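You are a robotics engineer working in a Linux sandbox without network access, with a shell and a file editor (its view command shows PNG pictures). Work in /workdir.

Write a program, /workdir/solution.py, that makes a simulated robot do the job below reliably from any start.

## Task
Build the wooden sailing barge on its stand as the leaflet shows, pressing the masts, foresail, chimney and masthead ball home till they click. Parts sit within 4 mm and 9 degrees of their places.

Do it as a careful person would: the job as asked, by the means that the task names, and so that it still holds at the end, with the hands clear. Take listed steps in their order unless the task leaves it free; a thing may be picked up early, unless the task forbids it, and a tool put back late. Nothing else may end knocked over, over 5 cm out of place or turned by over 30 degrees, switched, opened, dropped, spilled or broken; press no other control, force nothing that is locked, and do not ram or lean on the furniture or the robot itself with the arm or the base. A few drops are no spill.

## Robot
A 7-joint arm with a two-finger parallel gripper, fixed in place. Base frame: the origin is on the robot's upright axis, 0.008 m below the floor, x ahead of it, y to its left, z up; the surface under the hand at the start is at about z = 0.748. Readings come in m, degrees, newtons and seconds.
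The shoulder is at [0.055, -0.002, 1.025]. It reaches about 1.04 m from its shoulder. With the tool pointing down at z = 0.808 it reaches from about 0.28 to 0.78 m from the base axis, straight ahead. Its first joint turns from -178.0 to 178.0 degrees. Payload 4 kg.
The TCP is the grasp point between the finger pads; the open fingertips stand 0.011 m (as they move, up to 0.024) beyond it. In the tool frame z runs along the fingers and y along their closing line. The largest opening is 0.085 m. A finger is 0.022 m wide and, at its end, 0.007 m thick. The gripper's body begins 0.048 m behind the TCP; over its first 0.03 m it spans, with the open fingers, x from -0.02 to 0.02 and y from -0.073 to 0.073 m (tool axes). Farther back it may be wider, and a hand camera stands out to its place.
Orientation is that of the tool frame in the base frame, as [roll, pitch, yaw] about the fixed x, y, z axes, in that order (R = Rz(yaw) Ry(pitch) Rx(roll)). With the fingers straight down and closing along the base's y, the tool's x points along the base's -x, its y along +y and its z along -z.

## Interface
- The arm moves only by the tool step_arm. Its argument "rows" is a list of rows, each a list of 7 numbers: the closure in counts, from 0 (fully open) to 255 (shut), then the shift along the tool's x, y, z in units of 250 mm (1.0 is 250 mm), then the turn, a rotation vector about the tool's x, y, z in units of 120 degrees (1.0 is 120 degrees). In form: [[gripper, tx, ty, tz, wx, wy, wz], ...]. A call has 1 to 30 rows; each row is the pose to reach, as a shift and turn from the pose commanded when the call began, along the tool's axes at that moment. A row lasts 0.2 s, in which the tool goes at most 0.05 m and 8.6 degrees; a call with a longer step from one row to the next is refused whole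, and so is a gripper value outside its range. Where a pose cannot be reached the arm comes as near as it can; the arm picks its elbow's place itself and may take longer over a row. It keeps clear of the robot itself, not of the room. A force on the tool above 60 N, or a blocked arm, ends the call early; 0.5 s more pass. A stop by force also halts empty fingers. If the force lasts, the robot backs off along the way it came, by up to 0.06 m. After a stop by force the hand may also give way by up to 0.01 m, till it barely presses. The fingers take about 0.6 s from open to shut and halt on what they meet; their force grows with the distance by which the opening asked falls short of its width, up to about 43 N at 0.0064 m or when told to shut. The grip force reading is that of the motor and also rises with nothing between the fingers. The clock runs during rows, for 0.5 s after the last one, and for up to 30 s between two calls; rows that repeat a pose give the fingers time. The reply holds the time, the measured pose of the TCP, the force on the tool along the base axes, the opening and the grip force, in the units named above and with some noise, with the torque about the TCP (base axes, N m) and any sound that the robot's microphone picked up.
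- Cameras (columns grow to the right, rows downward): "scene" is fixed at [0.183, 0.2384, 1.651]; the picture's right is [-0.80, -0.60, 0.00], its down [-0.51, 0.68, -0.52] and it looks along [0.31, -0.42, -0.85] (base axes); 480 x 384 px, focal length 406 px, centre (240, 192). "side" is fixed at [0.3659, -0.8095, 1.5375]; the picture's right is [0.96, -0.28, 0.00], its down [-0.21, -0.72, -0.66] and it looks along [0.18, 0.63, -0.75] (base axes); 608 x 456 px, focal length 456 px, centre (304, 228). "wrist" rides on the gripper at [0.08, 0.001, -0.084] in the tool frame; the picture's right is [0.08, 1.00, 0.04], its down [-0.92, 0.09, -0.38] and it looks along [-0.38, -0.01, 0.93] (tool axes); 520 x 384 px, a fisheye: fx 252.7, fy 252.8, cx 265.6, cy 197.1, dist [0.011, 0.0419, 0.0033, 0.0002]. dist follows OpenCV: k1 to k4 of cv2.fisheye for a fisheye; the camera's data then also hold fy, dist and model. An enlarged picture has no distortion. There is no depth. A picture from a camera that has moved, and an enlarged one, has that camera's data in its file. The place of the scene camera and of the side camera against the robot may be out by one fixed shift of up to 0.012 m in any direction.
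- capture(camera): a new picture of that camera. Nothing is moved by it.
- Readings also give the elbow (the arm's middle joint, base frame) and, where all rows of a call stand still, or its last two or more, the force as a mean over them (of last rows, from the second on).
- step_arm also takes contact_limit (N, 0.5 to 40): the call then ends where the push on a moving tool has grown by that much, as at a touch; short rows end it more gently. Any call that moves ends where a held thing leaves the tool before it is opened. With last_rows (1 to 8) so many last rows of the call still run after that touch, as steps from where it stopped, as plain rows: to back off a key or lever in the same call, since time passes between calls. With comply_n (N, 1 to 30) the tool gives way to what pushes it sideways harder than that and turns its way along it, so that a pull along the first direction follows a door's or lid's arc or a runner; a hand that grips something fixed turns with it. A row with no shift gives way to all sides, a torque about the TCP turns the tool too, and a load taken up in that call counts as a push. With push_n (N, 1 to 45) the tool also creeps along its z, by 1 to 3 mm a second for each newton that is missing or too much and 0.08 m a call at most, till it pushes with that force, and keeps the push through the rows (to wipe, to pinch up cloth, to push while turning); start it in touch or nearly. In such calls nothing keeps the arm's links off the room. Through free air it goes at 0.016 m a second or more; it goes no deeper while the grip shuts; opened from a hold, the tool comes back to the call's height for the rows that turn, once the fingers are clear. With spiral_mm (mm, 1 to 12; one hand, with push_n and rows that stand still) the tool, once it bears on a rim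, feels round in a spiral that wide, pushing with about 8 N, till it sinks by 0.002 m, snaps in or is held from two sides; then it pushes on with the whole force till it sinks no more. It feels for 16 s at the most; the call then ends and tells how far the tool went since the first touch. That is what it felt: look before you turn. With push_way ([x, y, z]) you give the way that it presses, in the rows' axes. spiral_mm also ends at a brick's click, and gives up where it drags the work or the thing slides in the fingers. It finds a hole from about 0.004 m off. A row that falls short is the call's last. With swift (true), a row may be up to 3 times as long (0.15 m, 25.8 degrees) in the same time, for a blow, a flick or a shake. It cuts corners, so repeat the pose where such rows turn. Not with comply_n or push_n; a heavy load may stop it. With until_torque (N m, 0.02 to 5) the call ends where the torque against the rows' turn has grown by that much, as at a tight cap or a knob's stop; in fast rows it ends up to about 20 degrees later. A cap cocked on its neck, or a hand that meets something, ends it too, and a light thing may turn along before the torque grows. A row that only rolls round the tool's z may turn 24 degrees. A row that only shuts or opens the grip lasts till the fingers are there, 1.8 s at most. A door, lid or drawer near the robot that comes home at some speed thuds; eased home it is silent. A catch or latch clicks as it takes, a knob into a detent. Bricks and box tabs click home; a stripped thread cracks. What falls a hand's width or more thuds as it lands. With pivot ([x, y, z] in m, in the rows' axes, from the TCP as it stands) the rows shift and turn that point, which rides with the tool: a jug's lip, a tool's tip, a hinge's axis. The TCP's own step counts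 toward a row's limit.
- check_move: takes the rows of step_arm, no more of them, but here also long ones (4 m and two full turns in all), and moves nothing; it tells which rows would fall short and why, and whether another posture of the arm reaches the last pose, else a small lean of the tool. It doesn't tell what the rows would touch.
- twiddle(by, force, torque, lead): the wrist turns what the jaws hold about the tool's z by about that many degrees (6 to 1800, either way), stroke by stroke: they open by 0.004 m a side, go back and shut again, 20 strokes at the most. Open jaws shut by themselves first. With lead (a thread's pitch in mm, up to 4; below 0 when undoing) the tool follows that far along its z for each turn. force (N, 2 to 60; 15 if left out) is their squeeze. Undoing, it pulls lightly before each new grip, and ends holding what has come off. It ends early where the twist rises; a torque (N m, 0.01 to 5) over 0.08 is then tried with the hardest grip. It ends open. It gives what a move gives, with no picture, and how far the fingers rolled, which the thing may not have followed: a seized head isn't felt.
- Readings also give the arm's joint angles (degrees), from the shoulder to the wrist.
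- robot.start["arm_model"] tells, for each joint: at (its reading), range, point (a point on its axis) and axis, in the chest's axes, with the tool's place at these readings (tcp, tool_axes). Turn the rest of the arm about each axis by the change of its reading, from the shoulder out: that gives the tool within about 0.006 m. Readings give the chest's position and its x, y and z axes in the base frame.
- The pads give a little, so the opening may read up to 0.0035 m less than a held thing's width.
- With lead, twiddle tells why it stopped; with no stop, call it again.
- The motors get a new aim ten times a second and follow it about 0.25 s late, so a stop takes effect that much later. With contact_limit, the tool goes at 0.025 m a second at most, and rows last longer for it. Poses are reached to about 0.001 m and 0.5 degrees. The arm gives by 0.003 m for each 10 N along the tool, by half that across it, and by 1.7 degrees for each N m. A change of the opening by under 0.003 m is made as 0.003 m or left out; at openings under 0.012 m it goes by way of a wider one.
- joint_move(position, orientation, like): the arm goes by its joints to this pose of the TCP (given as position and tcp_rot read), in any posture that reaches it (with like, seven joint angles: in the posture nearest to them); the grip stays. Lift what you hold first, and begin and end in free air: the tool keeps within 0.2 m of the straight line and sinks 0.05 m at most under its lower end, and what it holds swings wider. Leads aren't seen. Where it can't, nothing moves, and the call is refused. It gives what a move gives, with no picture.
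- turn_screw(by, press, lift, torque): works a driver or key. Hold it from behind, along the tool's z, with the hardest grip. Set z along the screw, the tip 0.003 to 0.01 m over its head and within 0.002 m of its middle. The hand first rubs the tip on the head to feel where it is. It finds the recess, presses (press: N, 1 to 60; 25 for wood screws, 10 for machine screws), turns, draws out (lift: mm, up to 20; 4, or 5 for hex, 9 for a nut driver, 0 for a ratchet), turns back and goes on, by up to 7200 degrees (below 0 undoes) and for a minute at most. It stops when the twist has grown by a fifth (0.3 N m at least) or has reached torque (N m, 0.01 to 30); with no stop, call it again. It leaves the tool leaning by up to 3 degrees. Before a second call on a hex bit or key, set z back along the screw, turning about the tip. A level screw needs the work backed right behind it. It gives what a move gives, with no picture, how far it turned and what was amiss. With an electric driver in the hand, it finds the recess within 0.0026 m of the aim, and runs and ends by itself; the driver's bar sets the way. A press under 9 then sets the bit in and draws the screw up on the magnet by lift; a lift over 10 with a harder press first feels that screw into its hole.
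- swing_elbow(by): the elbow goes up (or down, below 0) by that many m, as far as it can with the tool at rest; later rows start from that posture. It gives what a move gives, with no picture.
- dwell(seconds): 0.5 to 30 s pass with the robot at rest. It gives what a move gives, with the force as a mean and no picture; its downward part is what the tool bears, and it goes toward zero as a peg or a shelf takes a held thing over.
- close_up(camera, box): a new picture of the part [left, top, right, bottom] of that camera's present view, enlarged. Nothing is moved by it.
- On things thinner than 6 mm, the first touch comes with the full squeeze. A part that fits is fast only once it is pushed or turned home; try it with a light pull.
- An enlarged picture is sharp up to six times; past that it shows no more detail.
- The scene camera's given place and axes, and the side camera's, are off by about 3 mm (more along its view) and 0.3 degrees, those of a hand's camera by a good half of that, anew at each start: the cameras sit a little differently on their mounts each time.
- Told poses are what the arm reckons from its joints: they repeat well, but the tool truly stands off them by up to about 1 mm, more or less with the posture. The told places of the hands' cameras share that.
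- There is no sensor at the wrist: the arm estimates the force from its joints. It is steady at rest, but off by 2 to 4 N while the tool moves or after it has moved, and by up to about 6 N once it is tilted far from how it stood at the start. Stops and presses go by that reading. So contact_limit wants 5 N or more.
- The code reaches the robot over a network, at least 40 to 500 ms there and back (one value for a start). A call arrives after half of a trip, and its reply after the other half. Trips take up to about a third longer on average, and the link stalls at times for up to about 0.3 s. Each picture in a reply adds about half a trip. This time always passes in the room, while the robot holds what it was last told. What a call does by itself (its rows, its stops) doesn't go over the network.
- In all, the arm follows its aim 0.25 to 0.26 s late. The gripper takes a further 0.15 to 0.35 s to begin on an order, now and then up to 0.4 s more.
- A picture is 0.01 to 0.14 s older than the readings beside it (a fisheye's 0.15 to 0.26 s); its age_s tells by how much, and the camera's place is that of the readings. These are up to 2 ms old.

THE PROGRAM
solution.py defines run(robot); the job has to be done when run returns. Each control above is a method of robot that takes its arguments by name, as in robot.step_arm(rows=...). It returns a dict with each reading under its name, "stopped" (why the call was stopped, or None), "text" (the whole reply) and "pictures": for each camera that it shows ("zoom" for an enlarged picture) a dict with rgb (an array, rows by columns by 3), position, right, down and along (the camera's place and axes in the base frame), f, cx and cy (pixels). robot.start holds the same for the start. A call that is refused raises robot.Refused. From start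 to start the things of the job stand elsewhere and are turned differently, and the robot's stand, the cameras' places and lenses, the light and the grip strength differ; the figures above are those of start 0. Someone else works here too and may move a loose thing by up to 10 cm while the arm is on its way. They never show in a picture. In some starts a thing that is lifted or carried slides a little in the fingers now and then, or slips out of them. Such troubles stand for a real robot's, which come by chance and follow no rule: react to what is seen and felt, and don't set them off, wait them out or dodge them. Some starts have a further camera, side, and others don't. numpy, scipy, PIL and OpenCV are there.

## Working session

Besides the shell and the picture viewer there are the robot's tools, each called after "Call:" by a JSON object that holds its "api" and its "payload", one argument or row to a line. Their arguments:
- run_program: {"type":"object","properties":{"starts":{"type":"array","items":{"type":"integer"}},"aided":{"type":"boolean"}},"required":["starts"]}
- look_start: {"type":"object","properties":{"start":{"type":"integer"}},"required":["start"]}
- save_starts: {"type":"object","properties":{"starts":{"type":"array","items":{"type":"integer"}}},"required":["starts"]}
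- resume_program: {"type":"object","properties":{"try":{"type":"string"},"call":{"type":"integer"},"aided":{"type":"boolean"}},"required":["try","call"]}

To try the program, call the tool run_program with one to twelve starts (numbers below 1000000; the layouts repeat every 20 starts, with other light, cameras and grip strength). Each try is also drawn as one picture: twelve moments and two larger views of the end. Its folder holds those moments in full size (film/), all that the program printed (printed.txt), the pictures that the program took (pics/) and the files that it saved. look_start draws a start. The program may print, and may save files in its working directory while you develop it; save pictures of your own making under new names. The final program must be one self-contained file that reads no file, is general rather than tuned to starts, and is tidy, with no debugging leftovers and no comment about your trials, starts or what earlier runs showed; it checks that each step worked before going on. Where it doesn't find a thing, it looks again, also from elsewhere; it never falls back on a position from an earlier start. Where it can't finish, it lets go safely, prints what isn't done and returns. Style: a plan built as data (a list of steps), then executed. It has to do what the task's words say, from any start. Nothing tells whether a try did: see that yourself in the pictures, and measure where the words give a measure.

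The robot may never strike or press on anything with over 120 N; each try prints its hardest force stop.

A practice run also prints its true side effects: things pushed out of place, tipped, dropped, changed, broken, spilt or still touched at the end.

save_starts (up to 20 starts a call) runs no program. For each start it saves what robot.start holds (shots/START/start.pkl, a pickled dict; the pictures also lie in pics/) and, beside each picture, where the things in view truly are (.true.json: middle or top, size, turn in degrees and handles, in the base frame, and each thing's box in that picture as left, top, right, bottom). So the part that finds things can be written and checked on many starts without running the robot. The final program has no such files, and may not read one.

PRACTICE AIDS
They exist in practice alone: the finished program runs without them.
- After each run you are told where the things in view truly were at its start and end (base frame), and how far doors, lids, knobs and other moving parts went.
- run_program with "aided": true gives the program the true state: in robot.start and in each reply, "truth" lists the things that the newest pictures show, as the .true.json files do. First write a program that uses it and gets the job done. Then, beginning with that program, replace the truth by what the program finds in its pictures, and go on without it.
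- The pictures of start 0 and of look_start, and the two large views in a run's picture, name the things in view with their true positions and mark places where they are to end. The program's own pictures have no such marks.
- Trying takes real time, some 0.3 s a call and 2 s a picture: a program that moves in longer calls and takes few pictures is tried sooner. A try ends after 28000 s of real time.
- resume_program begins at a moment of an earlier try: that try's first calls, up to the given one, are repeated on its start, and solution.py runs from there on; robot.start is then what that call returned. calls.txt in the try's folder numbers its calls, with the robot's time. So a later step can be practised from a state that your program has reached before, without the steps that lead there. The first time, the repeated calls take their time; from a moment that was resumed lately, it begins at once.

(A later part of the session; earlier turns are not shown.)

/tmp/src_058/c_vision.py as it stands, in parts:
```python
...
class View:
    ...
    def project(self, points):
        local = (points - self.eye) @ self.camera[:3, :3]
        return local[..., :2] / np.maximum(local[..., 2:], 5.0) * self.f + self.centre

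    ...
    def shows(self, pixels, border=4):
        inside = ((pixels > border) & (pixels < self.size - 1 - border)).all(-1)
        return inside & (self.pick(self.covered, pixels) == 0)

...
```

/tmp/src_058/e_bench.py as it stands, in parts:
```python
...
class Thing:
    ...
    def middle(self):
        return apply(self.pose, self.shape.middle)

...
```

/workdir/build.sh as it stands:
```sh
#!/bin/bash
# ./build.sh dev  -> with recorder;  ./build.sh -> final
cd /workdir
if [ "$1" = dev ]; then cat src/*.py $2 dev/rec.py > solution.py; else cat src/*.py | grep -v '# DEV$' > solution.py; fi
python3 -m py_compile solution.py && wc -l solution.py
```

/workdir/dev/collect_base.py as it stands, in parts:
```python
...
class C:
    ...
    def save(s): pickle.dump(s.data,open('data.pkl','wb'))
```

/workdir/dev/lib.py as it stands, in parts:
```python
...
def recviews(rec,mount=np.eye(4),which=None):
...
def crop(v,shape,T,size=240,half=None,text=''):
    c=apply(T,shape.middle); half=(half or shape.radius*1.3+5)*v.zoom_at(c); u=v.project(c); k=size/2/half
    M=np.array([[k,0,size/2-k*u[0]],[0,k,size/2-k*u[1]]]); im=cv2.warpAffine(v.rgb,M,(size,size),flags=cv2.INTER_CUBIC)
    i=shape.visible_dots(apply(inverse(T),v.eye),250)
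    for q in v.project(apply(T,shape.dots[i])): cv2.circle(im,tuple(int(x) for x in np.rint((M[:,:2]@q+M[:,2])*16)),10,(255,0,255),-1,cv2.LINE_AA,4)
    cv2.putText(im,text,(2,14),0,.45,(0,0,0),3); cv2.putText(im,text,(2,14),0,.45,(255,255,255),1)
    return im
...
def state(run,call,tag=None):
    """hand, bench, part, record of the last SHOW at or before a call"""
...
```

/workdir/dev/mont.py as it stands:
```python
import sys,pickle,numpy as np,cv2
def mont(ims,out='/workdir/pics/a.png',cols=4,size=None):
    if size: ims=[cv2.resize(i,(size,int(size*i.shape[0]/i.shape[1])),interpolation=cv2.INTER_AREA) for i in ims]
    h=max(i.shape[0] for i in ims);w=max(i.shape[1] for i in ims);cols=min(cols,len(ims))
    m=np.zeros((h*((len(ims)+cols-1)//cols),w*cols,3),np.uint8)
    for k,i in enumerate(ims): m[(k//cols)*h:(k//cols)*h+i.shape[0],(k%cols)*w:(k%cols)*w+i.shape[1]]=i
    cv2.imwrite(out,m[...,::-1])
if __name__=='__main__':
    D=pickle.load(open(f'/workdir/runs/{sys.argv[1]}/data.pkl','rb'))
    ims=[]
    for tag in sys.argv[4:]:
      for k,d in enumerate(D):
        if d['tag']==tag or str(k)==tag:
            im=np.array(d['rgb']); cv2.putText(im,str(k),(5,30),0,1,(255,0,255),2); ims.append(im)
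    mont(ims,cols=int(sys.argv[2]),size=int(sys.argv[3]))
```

Call:
{"api": "run_program", "payload": {
  "starts": [210,212,215,216,217,218,219,220,221,228,231,234]
}}

```text
start 210: the program ran to its end; ended at 1046 s after 611 calls; force stops 0; side effects: none; picture: runs/058_start210/film.png
truly, at the start (base frame, m): rudder middle [0.598, -0.01, 0.77], turned 60.0 degrees; leeboard middle [0.525, 0.148, 0.754], turned 178.0 degrees; leeboard middle [0.537, -0.333, 0.758], turned -174.0 degrees; deck cabin middle [0.489, 0.033, 0.761], turned 69.0 degrees; long hatch cover middle [0.483, -0.091, 0.761], turned -25.0 degrees; toy barrel middle [0.391, -0.158, 0.752], turned -75.0 degrees; toy barrel middle [0.533, -0.012, 0.76], turned -169.0 degrees; toy barrel middle [0.453, -0.335, 0.752], turned -175.0 degrees; toy barrel middle [0.503, -0.514, 0.752], turned -152.0 degrees; short hatch cover middle [0.373, -0.237, 0.754], turned -165.0 degrees; lifebuoy middle [0.489, -0.401, 0.754], turned -114.0 degrees; windlass middle [0.567, -0.232, 0.758], turned 171.0 degrees; topsail middle [0.755, 0.039, 0.763], turned -44.0 degrees; stove chimney middle [0.64, 0.212, 0.748], turned -162.0 degrees; small mast middle [0.778, 0.102, 0.798], turned -94.0 degrees; main mast middle [0.743, -0.4, 0.831], turned -94.0 degrees
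truly, at the end (base frame, m): rudder middle [0.698, 0.012, 0.79], turned -94.0 degrees; leeboard middle [0.647, -0.133, 0.791], turned -94.0 degrees; leeboard middle [0.728, -0.139, 0.791], turned -94.0 degrees; deck cabin middle [0.693, -0.068, 0.812], turned -94.0 degrees; long hatch cover middle [0.688, -0.137, 0.811], turned -94.0 degrees; toy barrel middle [0.687, -0.149, 0.823], turned 84.0 degrees; toy barrel middle [0.688, -0.127, 0.823], turned 28.0 degrees; toy barrel middle [0.69, -0.105, 0.823], turned 111.0 degrees; toy barrel middle [0.685, -0.17, 0.823], turned 84.0 degrees; short hatch cover middle [0.682, -0.232, 0.81], turned -94.0 degrees; lifebuoy middle [0.681, -0.232, 0.817], turned -138.0 degrees; windlass middle [0.679, -0.267, 0.806], turned 86.0 degrees; topsail middle [0.686, -0.161, 0.937], turned -94.0 degrees; stove chimney middle [0.693, -0.068, 0.83], turned 11.0 degrees; small mast middle [0.696, -0.009, 0.847], turned -94.0 degrees; main mast middle [0.687, -0.149, 0.881], turned -94.0 degrees
The barge is built.
calls 611 real 1878 cpu 167

start 212: the program ran to its end; ended at 1747 s after 753 calls; force stops 0; side effects: none; picture: runs/058_start212/film.png
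truly, at the start (base frame, m): rudder middle [0.495, 0.319, 0.779], turned -84.0 degrees; leeboard middle [0.416, 0.275, 0.754], turned 100.0 degrees; leeboard middle [0.518, -0.191, 0.764], turned -163.0 degrees; deck cabin middle [0.503, 0.376, 0.77], turned 169.0 degrees; long hatch cover middle [0.48, 0.13, 0.771], turned -102.0 degrees; toy barrel middle [0.525, 0.069, 0.768], turned 88.0 degrees; toy barrel middle [0.451, 0.008, 0.76], turned 69.0 degrees; toy barrel middle [0.405, -0.245, 0.76], turned 82.0 degrees; toy barrel middle [0.479, -0.314, 0.76], turned 91.0 degrees; short hatch cover middle [0.576, -0.006, 0.771], turned 157.0 degrees; lifebuoy middle [0.414, -0.086, 0.754], turned 67.0 degrees; windlass middle [0.591, -0.196, 0.767], turned -52.0 degrees; topsail middle [0.636, 0.247, 0.771], turned -166.0 degrees; stove chimney middle [0.425, 0.158, 0.756], turned -97.0 degrees; small mast middle [0.726, 0.307, 0.808], turned -85.0 degrees; main mast middle [0.768, -0.211, 0.842], turned -85.0 degrees
truly, at the end (base frame, m): rudder middle [0.658, 0.202, 0.8], turned -85.0 degrees; leeboard middle [0.629, 0.045, 0.8], turned -85.0 degrees; leeboard middle [0.713, 0.053, 0.8], turned -85.0 degrees; deck cabin middle [0.665, 0.12, 0.822], turned 95.0 degrees; long hatch cover middle [0.671, 0.048, 0.821], turned 95.0 degrees; toy barrel middle [0.672, 0.037, 0.833], turned 81.0 degrees; toy barrel middle [0.671, 0.059, 0.833], turned 3.0 degrees; toy barrel middle [0.675, 0.015, 0.833], turned 43.0 degrees; toy barrel middle [0.668, 0.082, 0.833], turned 144.0 degrees; short hatch cover middle [0.681, -0.049, 0.82], turned 95.0 degrees; lifebuoy middle [0.681, -0.048, 0.827], turned 109.0 degrees; windlass middle [0.684, -0.086, 0.816],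 turned 95.0 degrees; topsail middle [0.673, 0.024, 0.951], turned -85.0 degrees; stove chimney middle [0.665, 0.12, 0.84], turned 20.0 degrees; small mast middle [0.66, 0.18, 0.858], turned -85.0 degrees; main mast middle [0.673, 0.036, 0.893], turned -85.0 degrees
TROUBLE starboard leeboard there is no room for the fingers beside it
TROUBLE starboard leeboard it is no longer where it was
The barge is built.
calls 753 real 2773 cpu 295

start 215: the program ran to its end; ended at 1128 s after 647 calls; force stops 0; side effects: none; picture: runs/058_start215/film.png
truly, at the start (base frame, m): rudder middle [0.473, 0.149, 0.774], turned 145.0 degrees; leeboard middle [0.517, 0.278, 0.761], turned -142.0 degrees; leeboard middle [0.544, -0.299, 0.761], turned -103.0 degrees; deck cabin middle [0.381, 0.217, 0.759], turned -90.0 degrees; long hatch cover middle [0.331, -0.114, 0.758], turned -121.0 degrees; toy barrel middle [0.419, 0.08, 0.755], turned 148.0 degrees; toy barrel middle [0.404, -0.121, 0.755], turned 33.0 degrees; toy barrel middle [0.422, -0.048, 0.755], turned 21.0 degrees; toy barrel middle [0.461, -0.107, 0.764], turned -117.0 degrees; short hatch cover middle [0.399, 0.01, 0.758], turned 40.0 degrees; lifebuoy middle [0.517, -0.176, 0.758], turned -112.0 degrees; windlass middle [0.421, -0.323, 0.758], turned -61.0 degrees; topsail middle [0.706, 0.159, 0.766], turned -46.0 degrees; stove chimney middle [0.544, 0.163, 0.76], turned 155.0 degrees; small mast middle [0.745, 0.208, 0.803], turned -93.0 degrees; main mast middle [0.719, -0.307, 0.837], turned -93.0 degrees
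truly, at the end (base frame, m): rudder middle [0.664, 0.114, 0.795], turned -92.0 degrees; leeboard middle [0.616, -0.036, 0.795], turned -92.0 degrees; leeboard middle [0.699, -0.04, 0.795], turned -92.0 degrees; deck cabin middle [0.66, 0.032, 0.817], turned 88.0 degrees; long hatch cover middle [0.658, -0.038, 0.816], turned -92.0 degrees; toy barrel middle [0.658, -0.027, 0.828], turned -164.0 degrees; toy barrel middle [0.657, -0.05, 0.828], turned -105.0 degrees; toy barrel middle [0.656, -0.072, 0.828], turned -27.0 degrees; toy barrel middle [0.659, -0.005, 0.828], turned -36.0 degrees; short hatch cover middle [0.653, -0.136, 0.815], turned -92.0 degrees; lifebuoy middle [0.653, -0.136, 0.822], turned 114.0 degrees; windlass middle [0.651, -0.172, 0.811], turned -92.0 degrees; topsail middle [0.656, -0.064, 0.945], turned -92.0 degrees; stove chimney middle [0.66, 0.032, 0.835], turned 13.0 degrees; small mast middle [0.663, 0.093, 0.853], turned -92.0 degrees; main mast middle [0.657, -0.051, 0.887], turned -92.0 degrees
TROUBLE short hatch cover the fingers did not close on it squarely
TROUBLE short hatch cover it is no longer where it was
The barge is built.
calls 647 real 1875 cpu 137

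start 216: the program ran to its end; ended at 1055 s after 621 calls; force stops 0; side effects: none; picture: runs/058_start216/film.png
truly, at the start (base frame, m): rudder middle [0.396, 0.21, 0.751], turned -8.0 degrees; leeboard middle [0.439, 0.104, 0.739], turned 106.0 degrees; leeboard middle [0.541, -0.395, 0.735], turned 18.0 degrees; deck cabin middle [0.501, 0.132, 0.754], turned -104.0 degrees; long hatch cover middle [0.442, -0.129, 0.749], turned -159.0 degrees; toy barrel middle [0.589, -0.06, 0.75], turned -67.0 degrees; toy barrel middle [0.514, -0.236, 0.75], turned 174.0 degrees; toy barrel middle [0.522, -0.044, 0.75], turned 107.0 degrees; toy barrel middle [0.376, -0.023, 0.741], turned -150.0 degrees; short hatch cover middle [0.441, -0.228, 0.744], turned -145.0 degrees; lifebuoy middle [0.502, -0.279, 0.744], turned -127.0 degrees; windlass middle [0.569, -0.325, 0.748], turned 31.0 degrees; topsail middle [0.624, 0.197, 0.752], turned 178.0 degrees; stove chimney middle [0.507, 0.227, 0.746], turned -132.0 degrees; small mast middle [0.718, 0.237, 0.788], turned -85.0 degrees; main mast middle [0.761, -0.267, 0.821], turned -85.0 degrees
truly, at the end (base frame, m): rudder middle [0.65, 0.135, 0.78], turned -84.0 degrees; leeboard middle [0.624, -0.018, 0.78], turned -84.0 degrees; leeboard middle [0.706, -0.01, 0.78], turned -85.0 degrees; deck cabin middle [0.659, 0.054, 0.802], turned -84.0 degrees; long hatch cover middle [0.665, -0.014, 0.801], turned 95.0 degrees; toy barrel middle [0.666, -0.025, 0.813], turned 22.0 degrees; toy barrel middle [0.663, 0.018, 0.813], turned -133.0 degrees; toy barrel middle [0.668, -0.047, 0.813], turned 147.0 degrees; toy barrel middle [0.664, -0.003, 0.813], turned 125.0 degrees; short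 hatch cover middle [0.674, -0.11, 0.8], turned -84.0 degrees; lifebuoy middle [0.675, -0.109, 0.807], turned 174.0 degrees; windlass middle [0.677, -0.144, 0.796], turned -84.0 degrees; topsail middle [0.667, -0.039, 0.928], turned -85.0 degrees; stove chimney middle [0.659, 0.054, 0.82], turned 6.0 degrees; small mast middle [0.652, 0.114, 0.837], turned -85.0 degrees; main mast middle [0.666, -0.027, 0.871], turned -85.0 degrees
The barge is built.
calls 621 real 1755 cpu 140

start 217: the program ran to its end; ended at 1084 s after 600 calls; force stops 0; side effects: none; picture: runs/058_start217/film.png
truly, at the start (base frame, m): rudder middle [0.454, 0.078, 0.77], turned 64.0 degrees; leeboard middle [0.586, 0.048, 0.766], turned -20.0 degrees; leeboard middle [0.468, -0.289, 0.762], turned 6.0 degrees; deck cabin middle [0.503, 0.148, 0.764], turned -5.0 degrees; long hatch cover middle [0.433, -0.047, 0.763], turned 150.0 degrees; toy barrel middle [0.473, -0.201, 0.76], turned -145.0 degrees; toy barrel middle [0.506, -0.36, 0.768], turned 118.0 degrees; toy barrel middle [0.602, -0.402, 0.768], turned 111.0 degrees; toy barrel middle [0.609, -0.151, 0.768], turned 113.0 degrees; short hatch cover middle [0.594, -0.092, 0.771], turned -7.0 degrees; lifebuoy middle [0.536, -0.219, 0.762], turned 67.0 degrees; windlass middle [0.461, -0.145, 0.758], turned -98.0 degrees; topsail middle [0.681, 0.137, 0.771], turned 3.0 degrees; stove chimney middle [0.551, 0.218, 0.764], turned 149.0 degrees; small mast middle [0.79, 0.136, 0.807], turned -94.0 degrees; main mast middle [0.757, -0.367, 0.84], turned -94.0 degrees
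truly, at the end (base frame, m): rudder middle [0.711, 0.045, 0.799], turned -94.0 degrees; leeboard middle [0.661, -0.101, 0.799], turned -94.0 degrees; leeboard middle [0.742, -0.106, 0.799], turned -94.0 degrees; deck cabin middle [0.706, -0.035, 0.821], turned -94.0 degrees; long hatch cover middle [0.702, -0.105, 0.819], turned -94.0 degrees; toy barrel middle [0.703, -0.094, 0.831], turned 176.0 degrees; toy barrel middle [0.7, -0.138, 0.831], turned -56.0 degrees; toy barrel middle [0.701, -0.116, 0.831], turned 142.0 degrees; toy barrel middle [0.704, -0.073, 0.831], turned 12.0 degrees; short hatch cover middle [0.695, -0.2, 0.819], turned -94.0 degrees; lifebuoy middle [0.695, -0.2, 0.825], turned 20.0 degrees; windlass middle [0.693, -0.234, 0.815], turned 87.0 degrees; topsail middle [0.699, -0.128, 0.946], turned -94.0 degrees; stove chimney middle [0.706, -0.035, 0.838], turned 27.0 degrees; small mast middle [0.71, 0.024, 0.855], turned -94.0 degrees; main mast middle [0.7, -0.116, 0.889], turned -94.0 degrees
The barge is built.
calls 600 real 2057 cpu 222

start 218: the program ran to its end; ended at 1480 s after 671 calls; force stops 0; side effects: none; picture: runs/058_start218/film.png
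truly, at the start (base frame, m): rudder middle [0.438, 0.209, 0.772], turned -10.0 degrees; leeboard middle [0.515, 0.314, 0.766], turned 178.0 degrees; leeboard middle [0.642, -0.272, 0.768], turned 85.0 degrees; deck cabin middle [0.605, 0.165, 0.775], turned -49.0 degrees; long hatch cover middle [0.434, -0.18, 0.764], turned 35.0 degrees; toy barrel middle [0.597, -0.043, 0.77], turned 109.0 degrees; toy barrel middle [0.601, 0.094, 0.77], turned 61.0 degrees; toy barrel middle [0.584, -0.34, 0.77], turned -17.0 degrees; toy barrel middle [0.462, -0.046, 0.762], turned -24.0 degrees; short hatch cover middle [0.392, 0.104, 0.764], turned 77.0 degrees; lifebuoy middle [0.604, -0.194, 0.764], turned -132.0 degrees; windlass middle [0.542, 0.073, 0.768], turned 56.0 degrees; topsail middle [0.685, 0.27, 0.773], turned -159.0 degrees; stove chimney middle [0.492, 0.264, 0.765], turned -118.0 degrees; small mast middle [0.777, 0.28, 0.811], turned -89.0 degrees; main mast middle [0.787, -0.261, 0.847], turned -89.0 degrees
truly, at the end (base frame, m): rudder middle [0.698, 0.176, 0.803], turned -88.0 degrees; leeboard middle [0.659, 0.015, 0.803], turned -88.0 degrees; deck cabin middle [0.7, 0.09, 0.827], turned 92.0 degrees; long hatch cover middle [0.702, 0.016, 0.825], turned -89.0 degrees; toy barrel middle [0.703, -0.02, 0.838], turned 40.0 degrees; toy barrel middle [0.702, 0.003, 0.838], turned 14.0 degrees; toy barrel middle [0.702, 0.027, 0.838], turned -95.0 degrees; toy barrel middle [0.702, 0.051, 0.838], turned -130.0 degrees; short hatch cover middle [0.706, -0.087, 0.825], turned 91.0 degrees; lifebuoy middle [0.706, -0.087, 0.832], turned -39.0 degrees; windlass middle [0.707, -0.124, 0.82], turned -88.0 degrees; topsail middle [0.703, -0.01, 0.961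], turned -88.0 degrees; stove chimney middle [0.7, 0.09, 0.846], turned 32.0 degrees; small mast middle [0.698, 0.154, 0.864], turned -88.0 degrees; main mast middle [0.703, 0.003, 0.9], turned -88.0 degrees; foresail middle [0.706, -0.11, 0.874], turned -88.0 degrees
TROUBLE barrel it slipped out of the fingers
The barge is built.
calls 671 real 2432 cpu 215

start 219: the program ran to its end; ended at 1257 s after 643 calls; force stops 0; side effects: none; picture: runs/058_start219/film.png
truly, at the start (base frame, m): rudder middle [0.452, 0.095, 0.752], turned -7.0 degrees; leeboard middle [0.446, 0.263, 0.744], turned 154.0 degrees; leeboard middle [0.498, -0.259, 0.738], turned 23.0 degrees; deck cabin middle [0.578, 0.259, 0.754], turned -71.0 degrees; long hatch cover middle [0.484, -0.158, 0.749], turned -40.0 degrees; toy barrel middle [0.464, -0.05, 0.742], turned 171.0 degrees; toy barrel middle [0.505, 0.064, 0.75], turned 2.0 degrees; toy barrel middle [0.533, -0.365, 0.742], turned -28.0 degrees; toy barrel middle [0.548, 0.016, 0.75], turned -6.0 degrees; short hatch cover middle [0.408, 0.003, 0.744], turned -119.0 degrees; lifebuoy middle [0.645, -0.297, 0.744], turned 70.0 degrees; windlass middle [0.611, -0.39, 0.74], turned -140.0 degrees; topsail middle [0.802, 0.113, 0.752], turned -144.0 degrees; stove chimney middle [0.544, 0.318, 0.738], turned -41.0 degrees; small mast middle [0.752, 0.242, 0.788], turned -84.0 degrees; main mast middle [0.806, -0.262, 0.822], turned -84.0 degrees
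truly, at the end (base frame, m): rudder middle [0.689, 0.137, 0.781], turned -84.0 degrees; leeboard middle [0.664, -0.016, 0.781], turned -84.0 degrees; leeboard middle [0.746, -0.008, 0.781], turned -84.0 degrees; deck cabin middle [0.698, 0.056, 0.803], turned 96.0 degrees; long hatch cover middle [0.705, -0.012, 0.801], turned -84.0 degrees; toy barrel middle [0.709, -0.045, 0.813], turned -83.0 degrees; toy barrel middle [0.702, 0.021, 0.813], turned 6.0 degrees; toy barrel middle [0.707, -0.023, 0.813], turned 77.0 degrees; toy barrel middle [0.704, -0.002, 0.813], turned -142.0 degrees; short hatch cover middle [0.715, -0.108, 0.801], turned -84.0 degrees; lifebuoy middle [0.716, -0.108, 0.807], turned 170.0 degrees; windlass middle [0.719, -0.144, 0.797], turned 96.0 degrees; topsail middle [0.708, -0.037, 0.929], turned -84.0 degrees; stove chimney middle [0.698, 0.056, 0.82], turned 3.0 degrees; small mast middle [0.691, 0.116, 0.838], turned -83.0 degrees; main mast middle [0.706, -0.025, 0.872], turned -84.0 degrees
The barge is built.
calls 643 real 1986 cpu 123

start 220: the program ran to its end; ended at 1251 s after 649 calls; force stops 0; side effects: none; picture: runs/058_start220/film.png
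truly, at the start (base frame, m): rudder middle [0.486, 0.137, 0.779], turned 161.0 degrees; leeboard middle [0.527, 0.167, 0.757], turned 68.0 degrees; leeboard middle [0.478, -0.179, 0.761], turned 21.0 degrees; deck cabin middle [0.552, -0.026, 0.773], turned 142.0 degrees; long hatch cover middle [0.504, -0.254, 0.771], turned -122.0 degrees; toy barrel middle [0.552, -0.318, 0.768], turned -142.0 degrees; toy barrel middle [0.509, -0.086, 0.768], turned 4.0 degrees; toy barrel middle [0.375, -0.384, 0.76], turned 22.0 degrees; toy barrel middle [0.377, -0.184, 0.76], turned 145.0 degrees; short hatch cover middle [0.373, -0.12, 0.762], turned -72.0 degrees; lifebuoy middle [0.503, -0.543, 0.754], turned -98.0 degrees; windlass middle [0.462, -0.335, 0.763], turned -119.0 degrees; topsail middle [0.775, -0.18, 0.771], turned -123.0 degrees; stove chimney middle [0.418, 0.098, 0.756], turned 18.0 degrees; small mast middle [0.746, 0.077, 0.808], turned -89.0 degrees; main mast middle [0.755, -0.441, 0.842], turned -89.0 degrees
truly, at the end (base frame, m): rudder middle [0.672, -0.023, 0.8], turned -89.0 degrees; leeboard middle [0.633, -0.177, 0.8], turned -89.0 degrees; leeboard middle [0.717, -0.175, 0.8], turned -89.0 degrees; deck cabin middle [0.674, -0.105, 0.822], turned -89.0 degrees; long hatch cover middle [0.675, -0.177, 0.821], turned 91.0 degrees; toy barrel middle [0.675, -0.166, 0.833], turned 83.0 degrees; toy barrel middle [0.676, -0.211, 0.833], turned 19.0 degrees; toy barrel middle [0.675, -0.143, 0.833], turned -110.0 degrees; toy barrel middle [0.675, -0.188, 0.833], turned 110.0 degrees; short hatch cover middle [0.677, -0.275, 0.82], turned 91.0 degrees; lifebuoy middle [0.677, -0.275, 0.827], turned 90.0 degrees; windlass middle [0.677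, -0.311, 0.816], turned 91.0 degrees; topsail middle [0.674, -0.202, 0.951], turned -87.0 degrees; stove chimney middle [0.674, -0.105, 0.84], turned -12.0 degrees; small mast middle [0.672, -0.044, 0.858], turned -89.0 degrees; main mast middle [0.675, -0.189, 0.893], turned -89.0 degrees
The barge is built.
calls 649 real 2075 cpu 184

start 221: the program ran to its end; ended at 1283 s after 644 calls; force stops 0; side effects: none; picture: runs/058_start221/film.png
truly, at the start (base frame, m): rudder middle [0.602, 0.03, 0.774], turned 71.0 degrees; leeboard middle [0.52, 0.071, 0.759], turned -132.0 degrees; leeboard middle [0.591, -0.315, 0.76], turned 156.0 degrees; deck cabin middle [0.576, 0.19, 0.767], turned 114.0 degrees; long hatch cover middle [0.61, -0.076, 0.766], turned -134.0 degrees; toy barrel middle [0.51, -0.173, 0.754], turned 60.0 degrees; toy barrel middle [0.609, -0.243, 0.763], turned 174.0 degrees; toy barrel middle [0.409, -0.21, 0.754], turned -115.0 degrees; toy barrel middle [0.459, -0.108, 0.754], turned 104.0 degrees; short hatch cover middle [0.535, -0.245, 0.765], turned 39.0 degrees; lifebuoy middle [0.603, -0.382, 0.757], turned -87.0 degrees; windlass middle [0.509, -0.345, 0.758], turned 93.0 degrees; topsail middle [0.725, 0.126, 0.766], turned -161.0 degrees; stove chimney middle [0.516, 0.211, 0.75], turned -91.0 degrees; small mast middle [0.824, 0.167, 0.803], turned -92.0 degrees; main mast middle [0.801, -0.363, 0.838], turned -92.0 degrees
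truly, at the end (base frame, m): rudder middle [0.742, 0.069, 0.795], turned -92.0 degrees; leeboard middle [0.693, -0.086, 0.795], turned -92.0 degrees; leeboard middle [0.778, -0.089, 0.795], turned -92.0 degrees; deck cabin middle [0.739, -0.016, 0.818], turned 88.0 degrees; long hatch cover middle [0.736, -0.089, 0.817], turned 87.0 degrees; toy barrel middle [0.738, -0.054, 0.829], turned 137.0 degrees; toy barrel middle [0.737, -0.077, 0.829], turned -127.0 degrees; toy barrel middle [0.735, -0.123, 0.829], turned -46.0 degrees; toy barrel middle [0.736, -0.1, 0.829], turned -129.0 degrees; short hatch cover middle [0.732, -0.188, 0.816], turned -93.0 degrees; lifebuoy middle [0.732, -0.189, 0.823], turned 13.0 degrees; windlass middle [0.73, -0.225, 0.812], turned -92.0 degrees; topsail middle [0.735, -0.113, 0.95], turned -92.0 degrees; stove chimney middle [0.739, -0.016, 0.837], turned 13.0 degrees; small mast middle [0.741, 0.047, 0.855], turned -92.0 degrees; main mast middle [0.735, -0.101, 0.89], turned -92.0 degrees
TROUBLE long hatch cover the fingers met something on their way
The barge is built.
calls 644 real 2091 cpu 133

start 228: the program ran to its end; ended at 1163 s after 617 calls; force stops 0; side effects: none; picture: runs/058_start228/film.png
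truly, at the start (base frame, m): rudder middle [0.671, 0.081, 0.763], turned -59.0 degrees; leeboard middle [0.471, 0.098, 0.741], turned 7.0 degrees; leeboard middle [0.585, -0.486, 0.751], turned -152.0 degrees; deck cabin middle [0.695, 0.158, 0.757], turned -131.0 degrees; long hatch cover middle [0.558, -0.066, 0.756], turned 161.0 degrees; toy barrel middle [0.535, -0.22, 0.753], turned 38.0 degrees; toy barrel middle [0.48, -0.222, 0.744], turned -179.0 degrees; toy barrel middle [0.567, -0.136, 0.753], turned 107.0 degrees; toy barrel middle [0.509, -0.158, 0.741], turned -85.0 degrees; short hatch cover middle [0.42, -0.42, 0.746], turned 96.0 degrees; lifebuoy middle [0.647, -0.371, 0.746], turned 45.0 degrees; windlass middle [0.439, -0.325, 0.742], turned -54.0 degrees; topsail middle [0.755, 0.115, 0.755], turned -1.0 degrees; stove chimney middle [0.577, 0.191, 0.748], turned 60.0 degrees; small mast middle [0.837, 0.132, 0.793], turned -94.0 degrees; main mast middle [0.799, -0.402, 0.828], turned -94.0 degrees
truly, at the end (base frame, m): rudder middle [0.751, 0.036, 0.785], turned -94.0 degrees; leeboard middle [0.698, -0.119, 0.785], turned -94.0 degrees; leeboard middle [0.784, -0.125, 0.785], turned -94.0 degrees; deck cabin middle [0.746, -0.05, 0.808], turned -94.0 degrees; long hatch cover middle [0.741, -0.123, 0.807], turned 86.0 degrees; toy barrel middle [0.742, -0.111, 0.819], turned -43.0 degrees; toy barrel middle [0.739, -0.158, 0.819], turned 59.0 degrees; toy barrel middle [0.741, -0.134, 0.819], turned 152.0 degrees; toy barrel middle [0.743, -0.088, 0.819], turned 121.0 degrees; short hatch cover middle [0.734, -0.224, 0.806], turned -93.0 degrees; lifebuoy middle [0.734, -0.223, 0.813], turned 56.0 degrees; windlass middle [0.731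, -0.261, 0.802], turned 86.0 degrees; topsail middle [0.739, -0.148, 0.941], turned -94.0 degrees; stove chimney middle [0.746, -0.05, 0.827], turned 11.0 degrees; small mast middle [0.75, 0.013, 0.845], turned -94.0 degrees; main mast middle [0.74, -0.136, 0.881], turned -94.0 degrees
The barge is built.
calls 617 real 1824 cpu 127

start 231: the program ran to its end; ended at 1127 s after 667 calls; force stops 0; side effects: none; picture: runs/058_start231/film.png
truly, at the start (base frame, m): rudder middle [0.6, 0.193, 0.778], turned 29.0 degrees; leeboard middle [0.477, 0.148, 0.754], turned 149.0 degrees; leeboard middle [0.584, -0.314, 0.764], turned 14.0 degrees; deck cabin middle [0.518, 0.055, 0.769], turned 51.0 degrees; long hatch cover middle [0.459, -0.068, 0.762], turned -87.0 degrees; toy barrel middle [0.646, -0.063, 0.767], turned -130.0 degrees; toy barrel middle [0.658, -0.308, 0.767], turned 26.0 degrees; toy barrel middle [0.633, -0.099, 0.767], turned 32.0 degrees; toy barrel middle [0.576, -0.178, 0.767], turned 33.0 degrees; short hatch cover middle [0.591, -0.028, 0.77], turned 60.0 degrees; lifebuoy middle [0.613, -0.206, 0.761], turned 173.0 degrees; windlass middle [0.569, -0.463, 0.757], turned -162.0 degrees; topsail middle [0.732, 0.095, 0.77], turned 3.0 degrees; stove chimney middle [0.637, 0.098, 0.763], turned -173.0 degrees; small mast middle [0.802, 0.177, 0.807], turned -84.0 degrees; main mast middle [0.853, -0.339, 0.841], turned -84.0 degrees
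truly, at the end (base frame, m): rudder middle [0.736, 0.071, 0.799], turned -84.0 degrees; leeboard middle [0.709, -0.086, 0.799], turned -84.0 degrees; leeboard middle [0.793, -0.078, 0.799], turned -84.0 degrees; deck cabin middle [0.744, -0.012, 0.821], turned 96.0 degrees; long hatch cover middle [0.751, -0.082, 0.82], turned 96.0 degrees; toy barrel middle [0.749, -0.048, 0.832], turned 83.0 degrees; toy barrel middle [0.753, -0.093, 0.832], turned -74.0 degrees; toy barrel middle [0.751, -0.07, 0.832], turned 147.0 degrees; toy barrel middle [0.755, -0.116, 0.832], turned 50.0 degrees; short hatch cover middle [0.761, -0.18, 0.819], turned 96.0 degrees; lifebuoy middle [0.762, -0.18, 0.826], turned -147.0 degrees; windlass middle [0.764, -0.215, 0.815], turned 96.0 degrees; topsail middle [0.754, -0.107, 0.95], turned -84.0 degrees; stove chimney middle [0.744, -0.012, 0.839], turned 21.0 degrees; small mast middle [0.738, 0.049, 0.857], turned -84.0 degrees; main mast middle [0.752, -0.095, 0.892], turned -84.0 degrees
TROUBLE topsail it slipped out of the fingers
The barge is built.
calls 667 real 1899 cpu 178

start 234: the program ran to its end; ended at 1440 s after 762 calls; force stops 0; side effects: none; picture: runs/058_start234/film.png
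truly, at the start (base frame, m): rudder middle [0.512, 0.156, 0.766], turned 92.0 degrees; leeboard middle [0.495, 0.045, 0.749], turned 117.0 degrees; leeboard middle [0.477, -0.122, 0.749], turned -70.0 degrees; deck cabin middle [0.587, 0.043, 0.769], turned 172.0 degrees; long hatch cover middle [0.427, -0.285, 0.758], turned -91.0 degrees; toy barrel middle [0.598, -0.202, 0.764], turned -80.0 degrees; toy barrel middle [0.561, -0.115, 0.764], turned -135.0 degrees; toy barrel middle [0.528, -0.291, 0.764], turned -148.0 degrees; toy barrel middle [0.543, -0.165, 0.764], turned 163.0 degrees; short hatch cover middle [0.462, -0.388, 0.758], turned 77.0 degrees; lifebuoy middle [0.65, -0.393, 0.758], turned -7.0 degrees; windlass middle [0.529, -0.454, 0.753], turned -84.0 degrees; topsail middle [0.734, 0.151, 0.767], turned -132.0 degrees; stove chimney middle [0.629, 0.148, 0.76], turned 11.0 degrees; small mast middle [0.841, 0.153, 0.805], turned -95.0 degrees; main mast middle [0.797, -0.38, 0.84], turned -95.0 degrees
truly, at the end (base frame, m): rudder middle [0.754, 0.058, 0.796], turned -95.0 degrees; leeboard middle [0.698, -0.096, 0.796], turned -95.0 degrees; leeboard middle [0.783, -0.103, 0.797], turned -95.0 degrees; deck cabin middle [0.746, -0.026, 0.82], turned -95.0 degrees; long hatch cover middle [0.74, -0.1, 0.818], turned -95.0 degrees; toy barrel middle [0.738, -0.135, 0.831], turned -102.0 degrees; toy barrel middle [0.74, -0.112, 0.831], turned 53.0 degrees; toy barrel middle [0.742, -0.089, 0.831], turned -123.0 degrees; toy barrel middle [0.744, -0.066, 0.831], turned 177.0 degrees; short hatch cover middle [0.732, -0.201, 0.818], turned -95.0 degrees; lifebuoy middle [0.732, -0.201, 0.825], turned 11.0 degrees; windlass middle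 [0.729, -0.238, 0.813], turned -95.0 degrees; topsail middle [0.738, -0.126, 0.952], turned -94.0 degrees; stove chimney middle [0.746, -0.026, 0.838], turned 10.0 degrees; small mast middle [0.752, 0.036, 0.856], turned -95.0 degrees; main mast middle [0.738, -0.113, 0.892], turned -94.0 degrees
The barge is built.
calls 762 real 2302 cpu 213
```

```bash
cd /workdir; grep -n 'beside it' src/*.py | cut -c1-140; grep -E '^(inspect|amiss\?|insert) starboard' runs/058_start218/log.txt | cut -c1-150; cat > /tmp/t218.py <<'E'
exec(open('/workdir/dev/lib.py').read())
h,b,p,S,rec=state('058_start218',671)
V=recviews(rec,h.mount,range(560,672)); L=[t for t in b.parts if t.name=='starboard leeboard'][0]
from PIL import Image
ns=[n for n,v in V.items() if v.shows(v.project(L.middle())[None],40)[0]][-8:]
ims=[crop(V[n],L.shape,L.pose,300,90,str(n)) for n in ns]
Image.fromarray(np.vstack([np.hstack(ims[:4]),np.hstack(ims[4:])])).save('pics/a.png')
E
python3 /tmp/t218.py; grep -v '^  #' runs/058_start212/log.txt | grep -B8 -A6 TROUBLE | cut -c1-190 | head -40
```

```text
src/g_grasp.py:109:        raise Trouble("there is no room for the fingers beside it")
insert starboard leeboard off [0.3  0.16 0.1 ]
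inspect starboard leeboard 1 0.82 [0.06 0.22 0.86] [-0.52 -2.16 -0.1 ]
amiss? starboard leeboard 1 0.69/0.95/0.5 0.70/0.95/0.5
amiss? starboard leeboard 1 0.68/0.98/0.3 0.68/0.98/0.2
amiss? starboard leeboard 1 0.68/0.98/0.4 0.68/0.98/0.5
amiss? starboard leeboard 1 0.66/0.97/0.5 0.67/0.98/0.3
amiss? starboard leeboard 1 0.68/0.97/0.5 0.68/0.98/0.4
amiss? starboard leeboard 1 0.69/0.97/0.5 0.69/0.98/0.5
scene camera 0.79 [0.36 1.18 1.36] [-0.   -0.1  -0.07]
hull [671.96  32.47 806.57] scale 0.9965 mount [-0.06 -1.64  0.64]
search starboard 0.72 [234.  90. -41.] 21 ; topsail 0.91 [-218.  -19.  -36.] 4 ; barrel 0.87 [ 257. -289.  -47.] 0 ; barrel 0.87 [ -48. -144.  -38.] 0 ; lifebuoy 0.86 [  98. -267.  -53.] 0 ;
recognise starboard leeboard 1 score 0.76 moved [ 1.28 -0.12  1.52] axis 6.5 up [-0.38  0.12  0.92] other 0.00 vs truth 
TROUBLE starboard leeboard there is no room for the fingers beside it
recognise starboard leeboard 1 score 0.33 moved [ 2.3   1.44 -1.52] axis 7.4 up [-0.37  0.    0.93] other 0.00 vs truth 
TROUBLE starboard leeboard it is no longer where it was
recognise topsail 1 score 0.91 moved [0.15 0.12 0.04] axis 0.2 up [ 0.09 -0.    1.  ] other 0.58 vs truth 
recognise topsail 2 score 0.91 moved [-0.1  -0.04  0.08] axis 0.1 up [ 0.09 -0.    1.  ] other 0.58 vs truth 
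take topsail cost 2.60 width 15.08 opening 27.08 polar [ 24. 591. 797.  -0.  -2. -10.] put [ 50. 409. 788.  -3.   0. -95.] axis [0. 1. 0.] tip [-1.  0. 14.]
watch [-0.03  0.09  0.06]
hold topsail [0.86, 0.78] [191, 84] 0.83 slid [ 0.13 -0.28  0.09] turned [0.1  0.14 0.17] vs truth 
STEP port leeboard
```

View /workdir/pics/a.png

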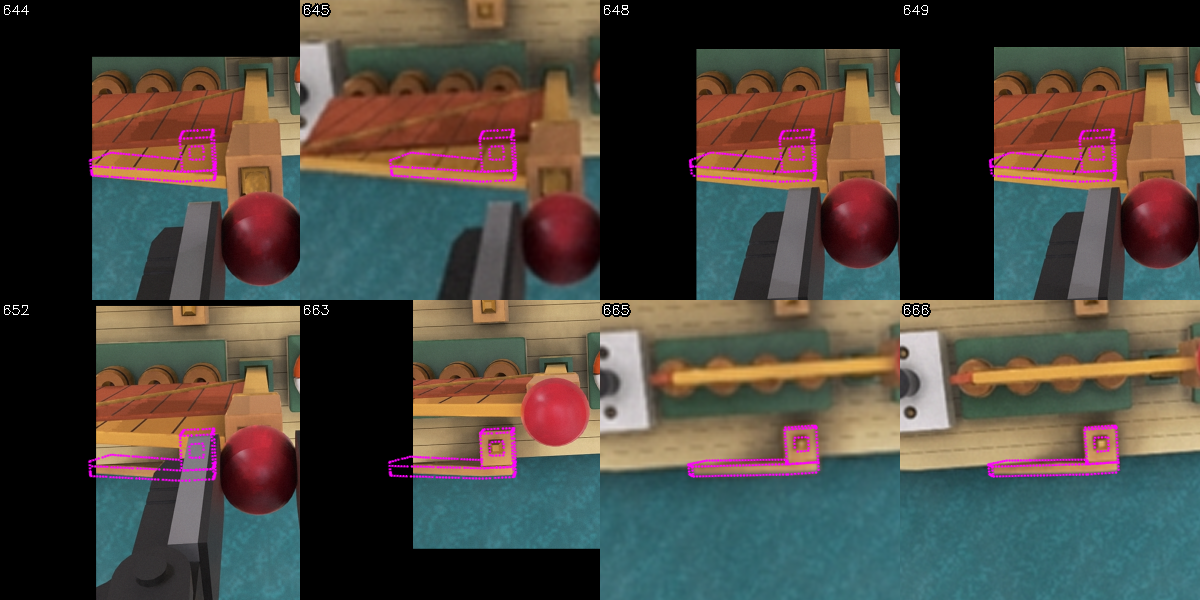

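```bash
cd /workdir && ./build.sh && grep -nE 'LOG|SHOW|DEV|TRUTH|truth|open\(' solution.py | head; wc solution.py; python3 -c "import ast;ast.parse(open('solution.py').read());print('ok')"; python3 -m pyflakes solution.py 2>&1 | head; diff -r src /tmp/src_058 | head -5
```

```text
2402 solution.py
1732:    def is_open(view):
  2402  15167 123568 solution.py
ok
python3.13: No module named pyflakes
```

```bash
cd /workdir && grep -cE 'LOG|SHOW|# DEV|TRUTH' solution.py; wc solution.py; ls runs | tail -3; cp solution.py /tmp/solution_final_059.py
```

```text
0
  2402  15167 123568 solution.py
058_start228
058_start231
058_start234
```

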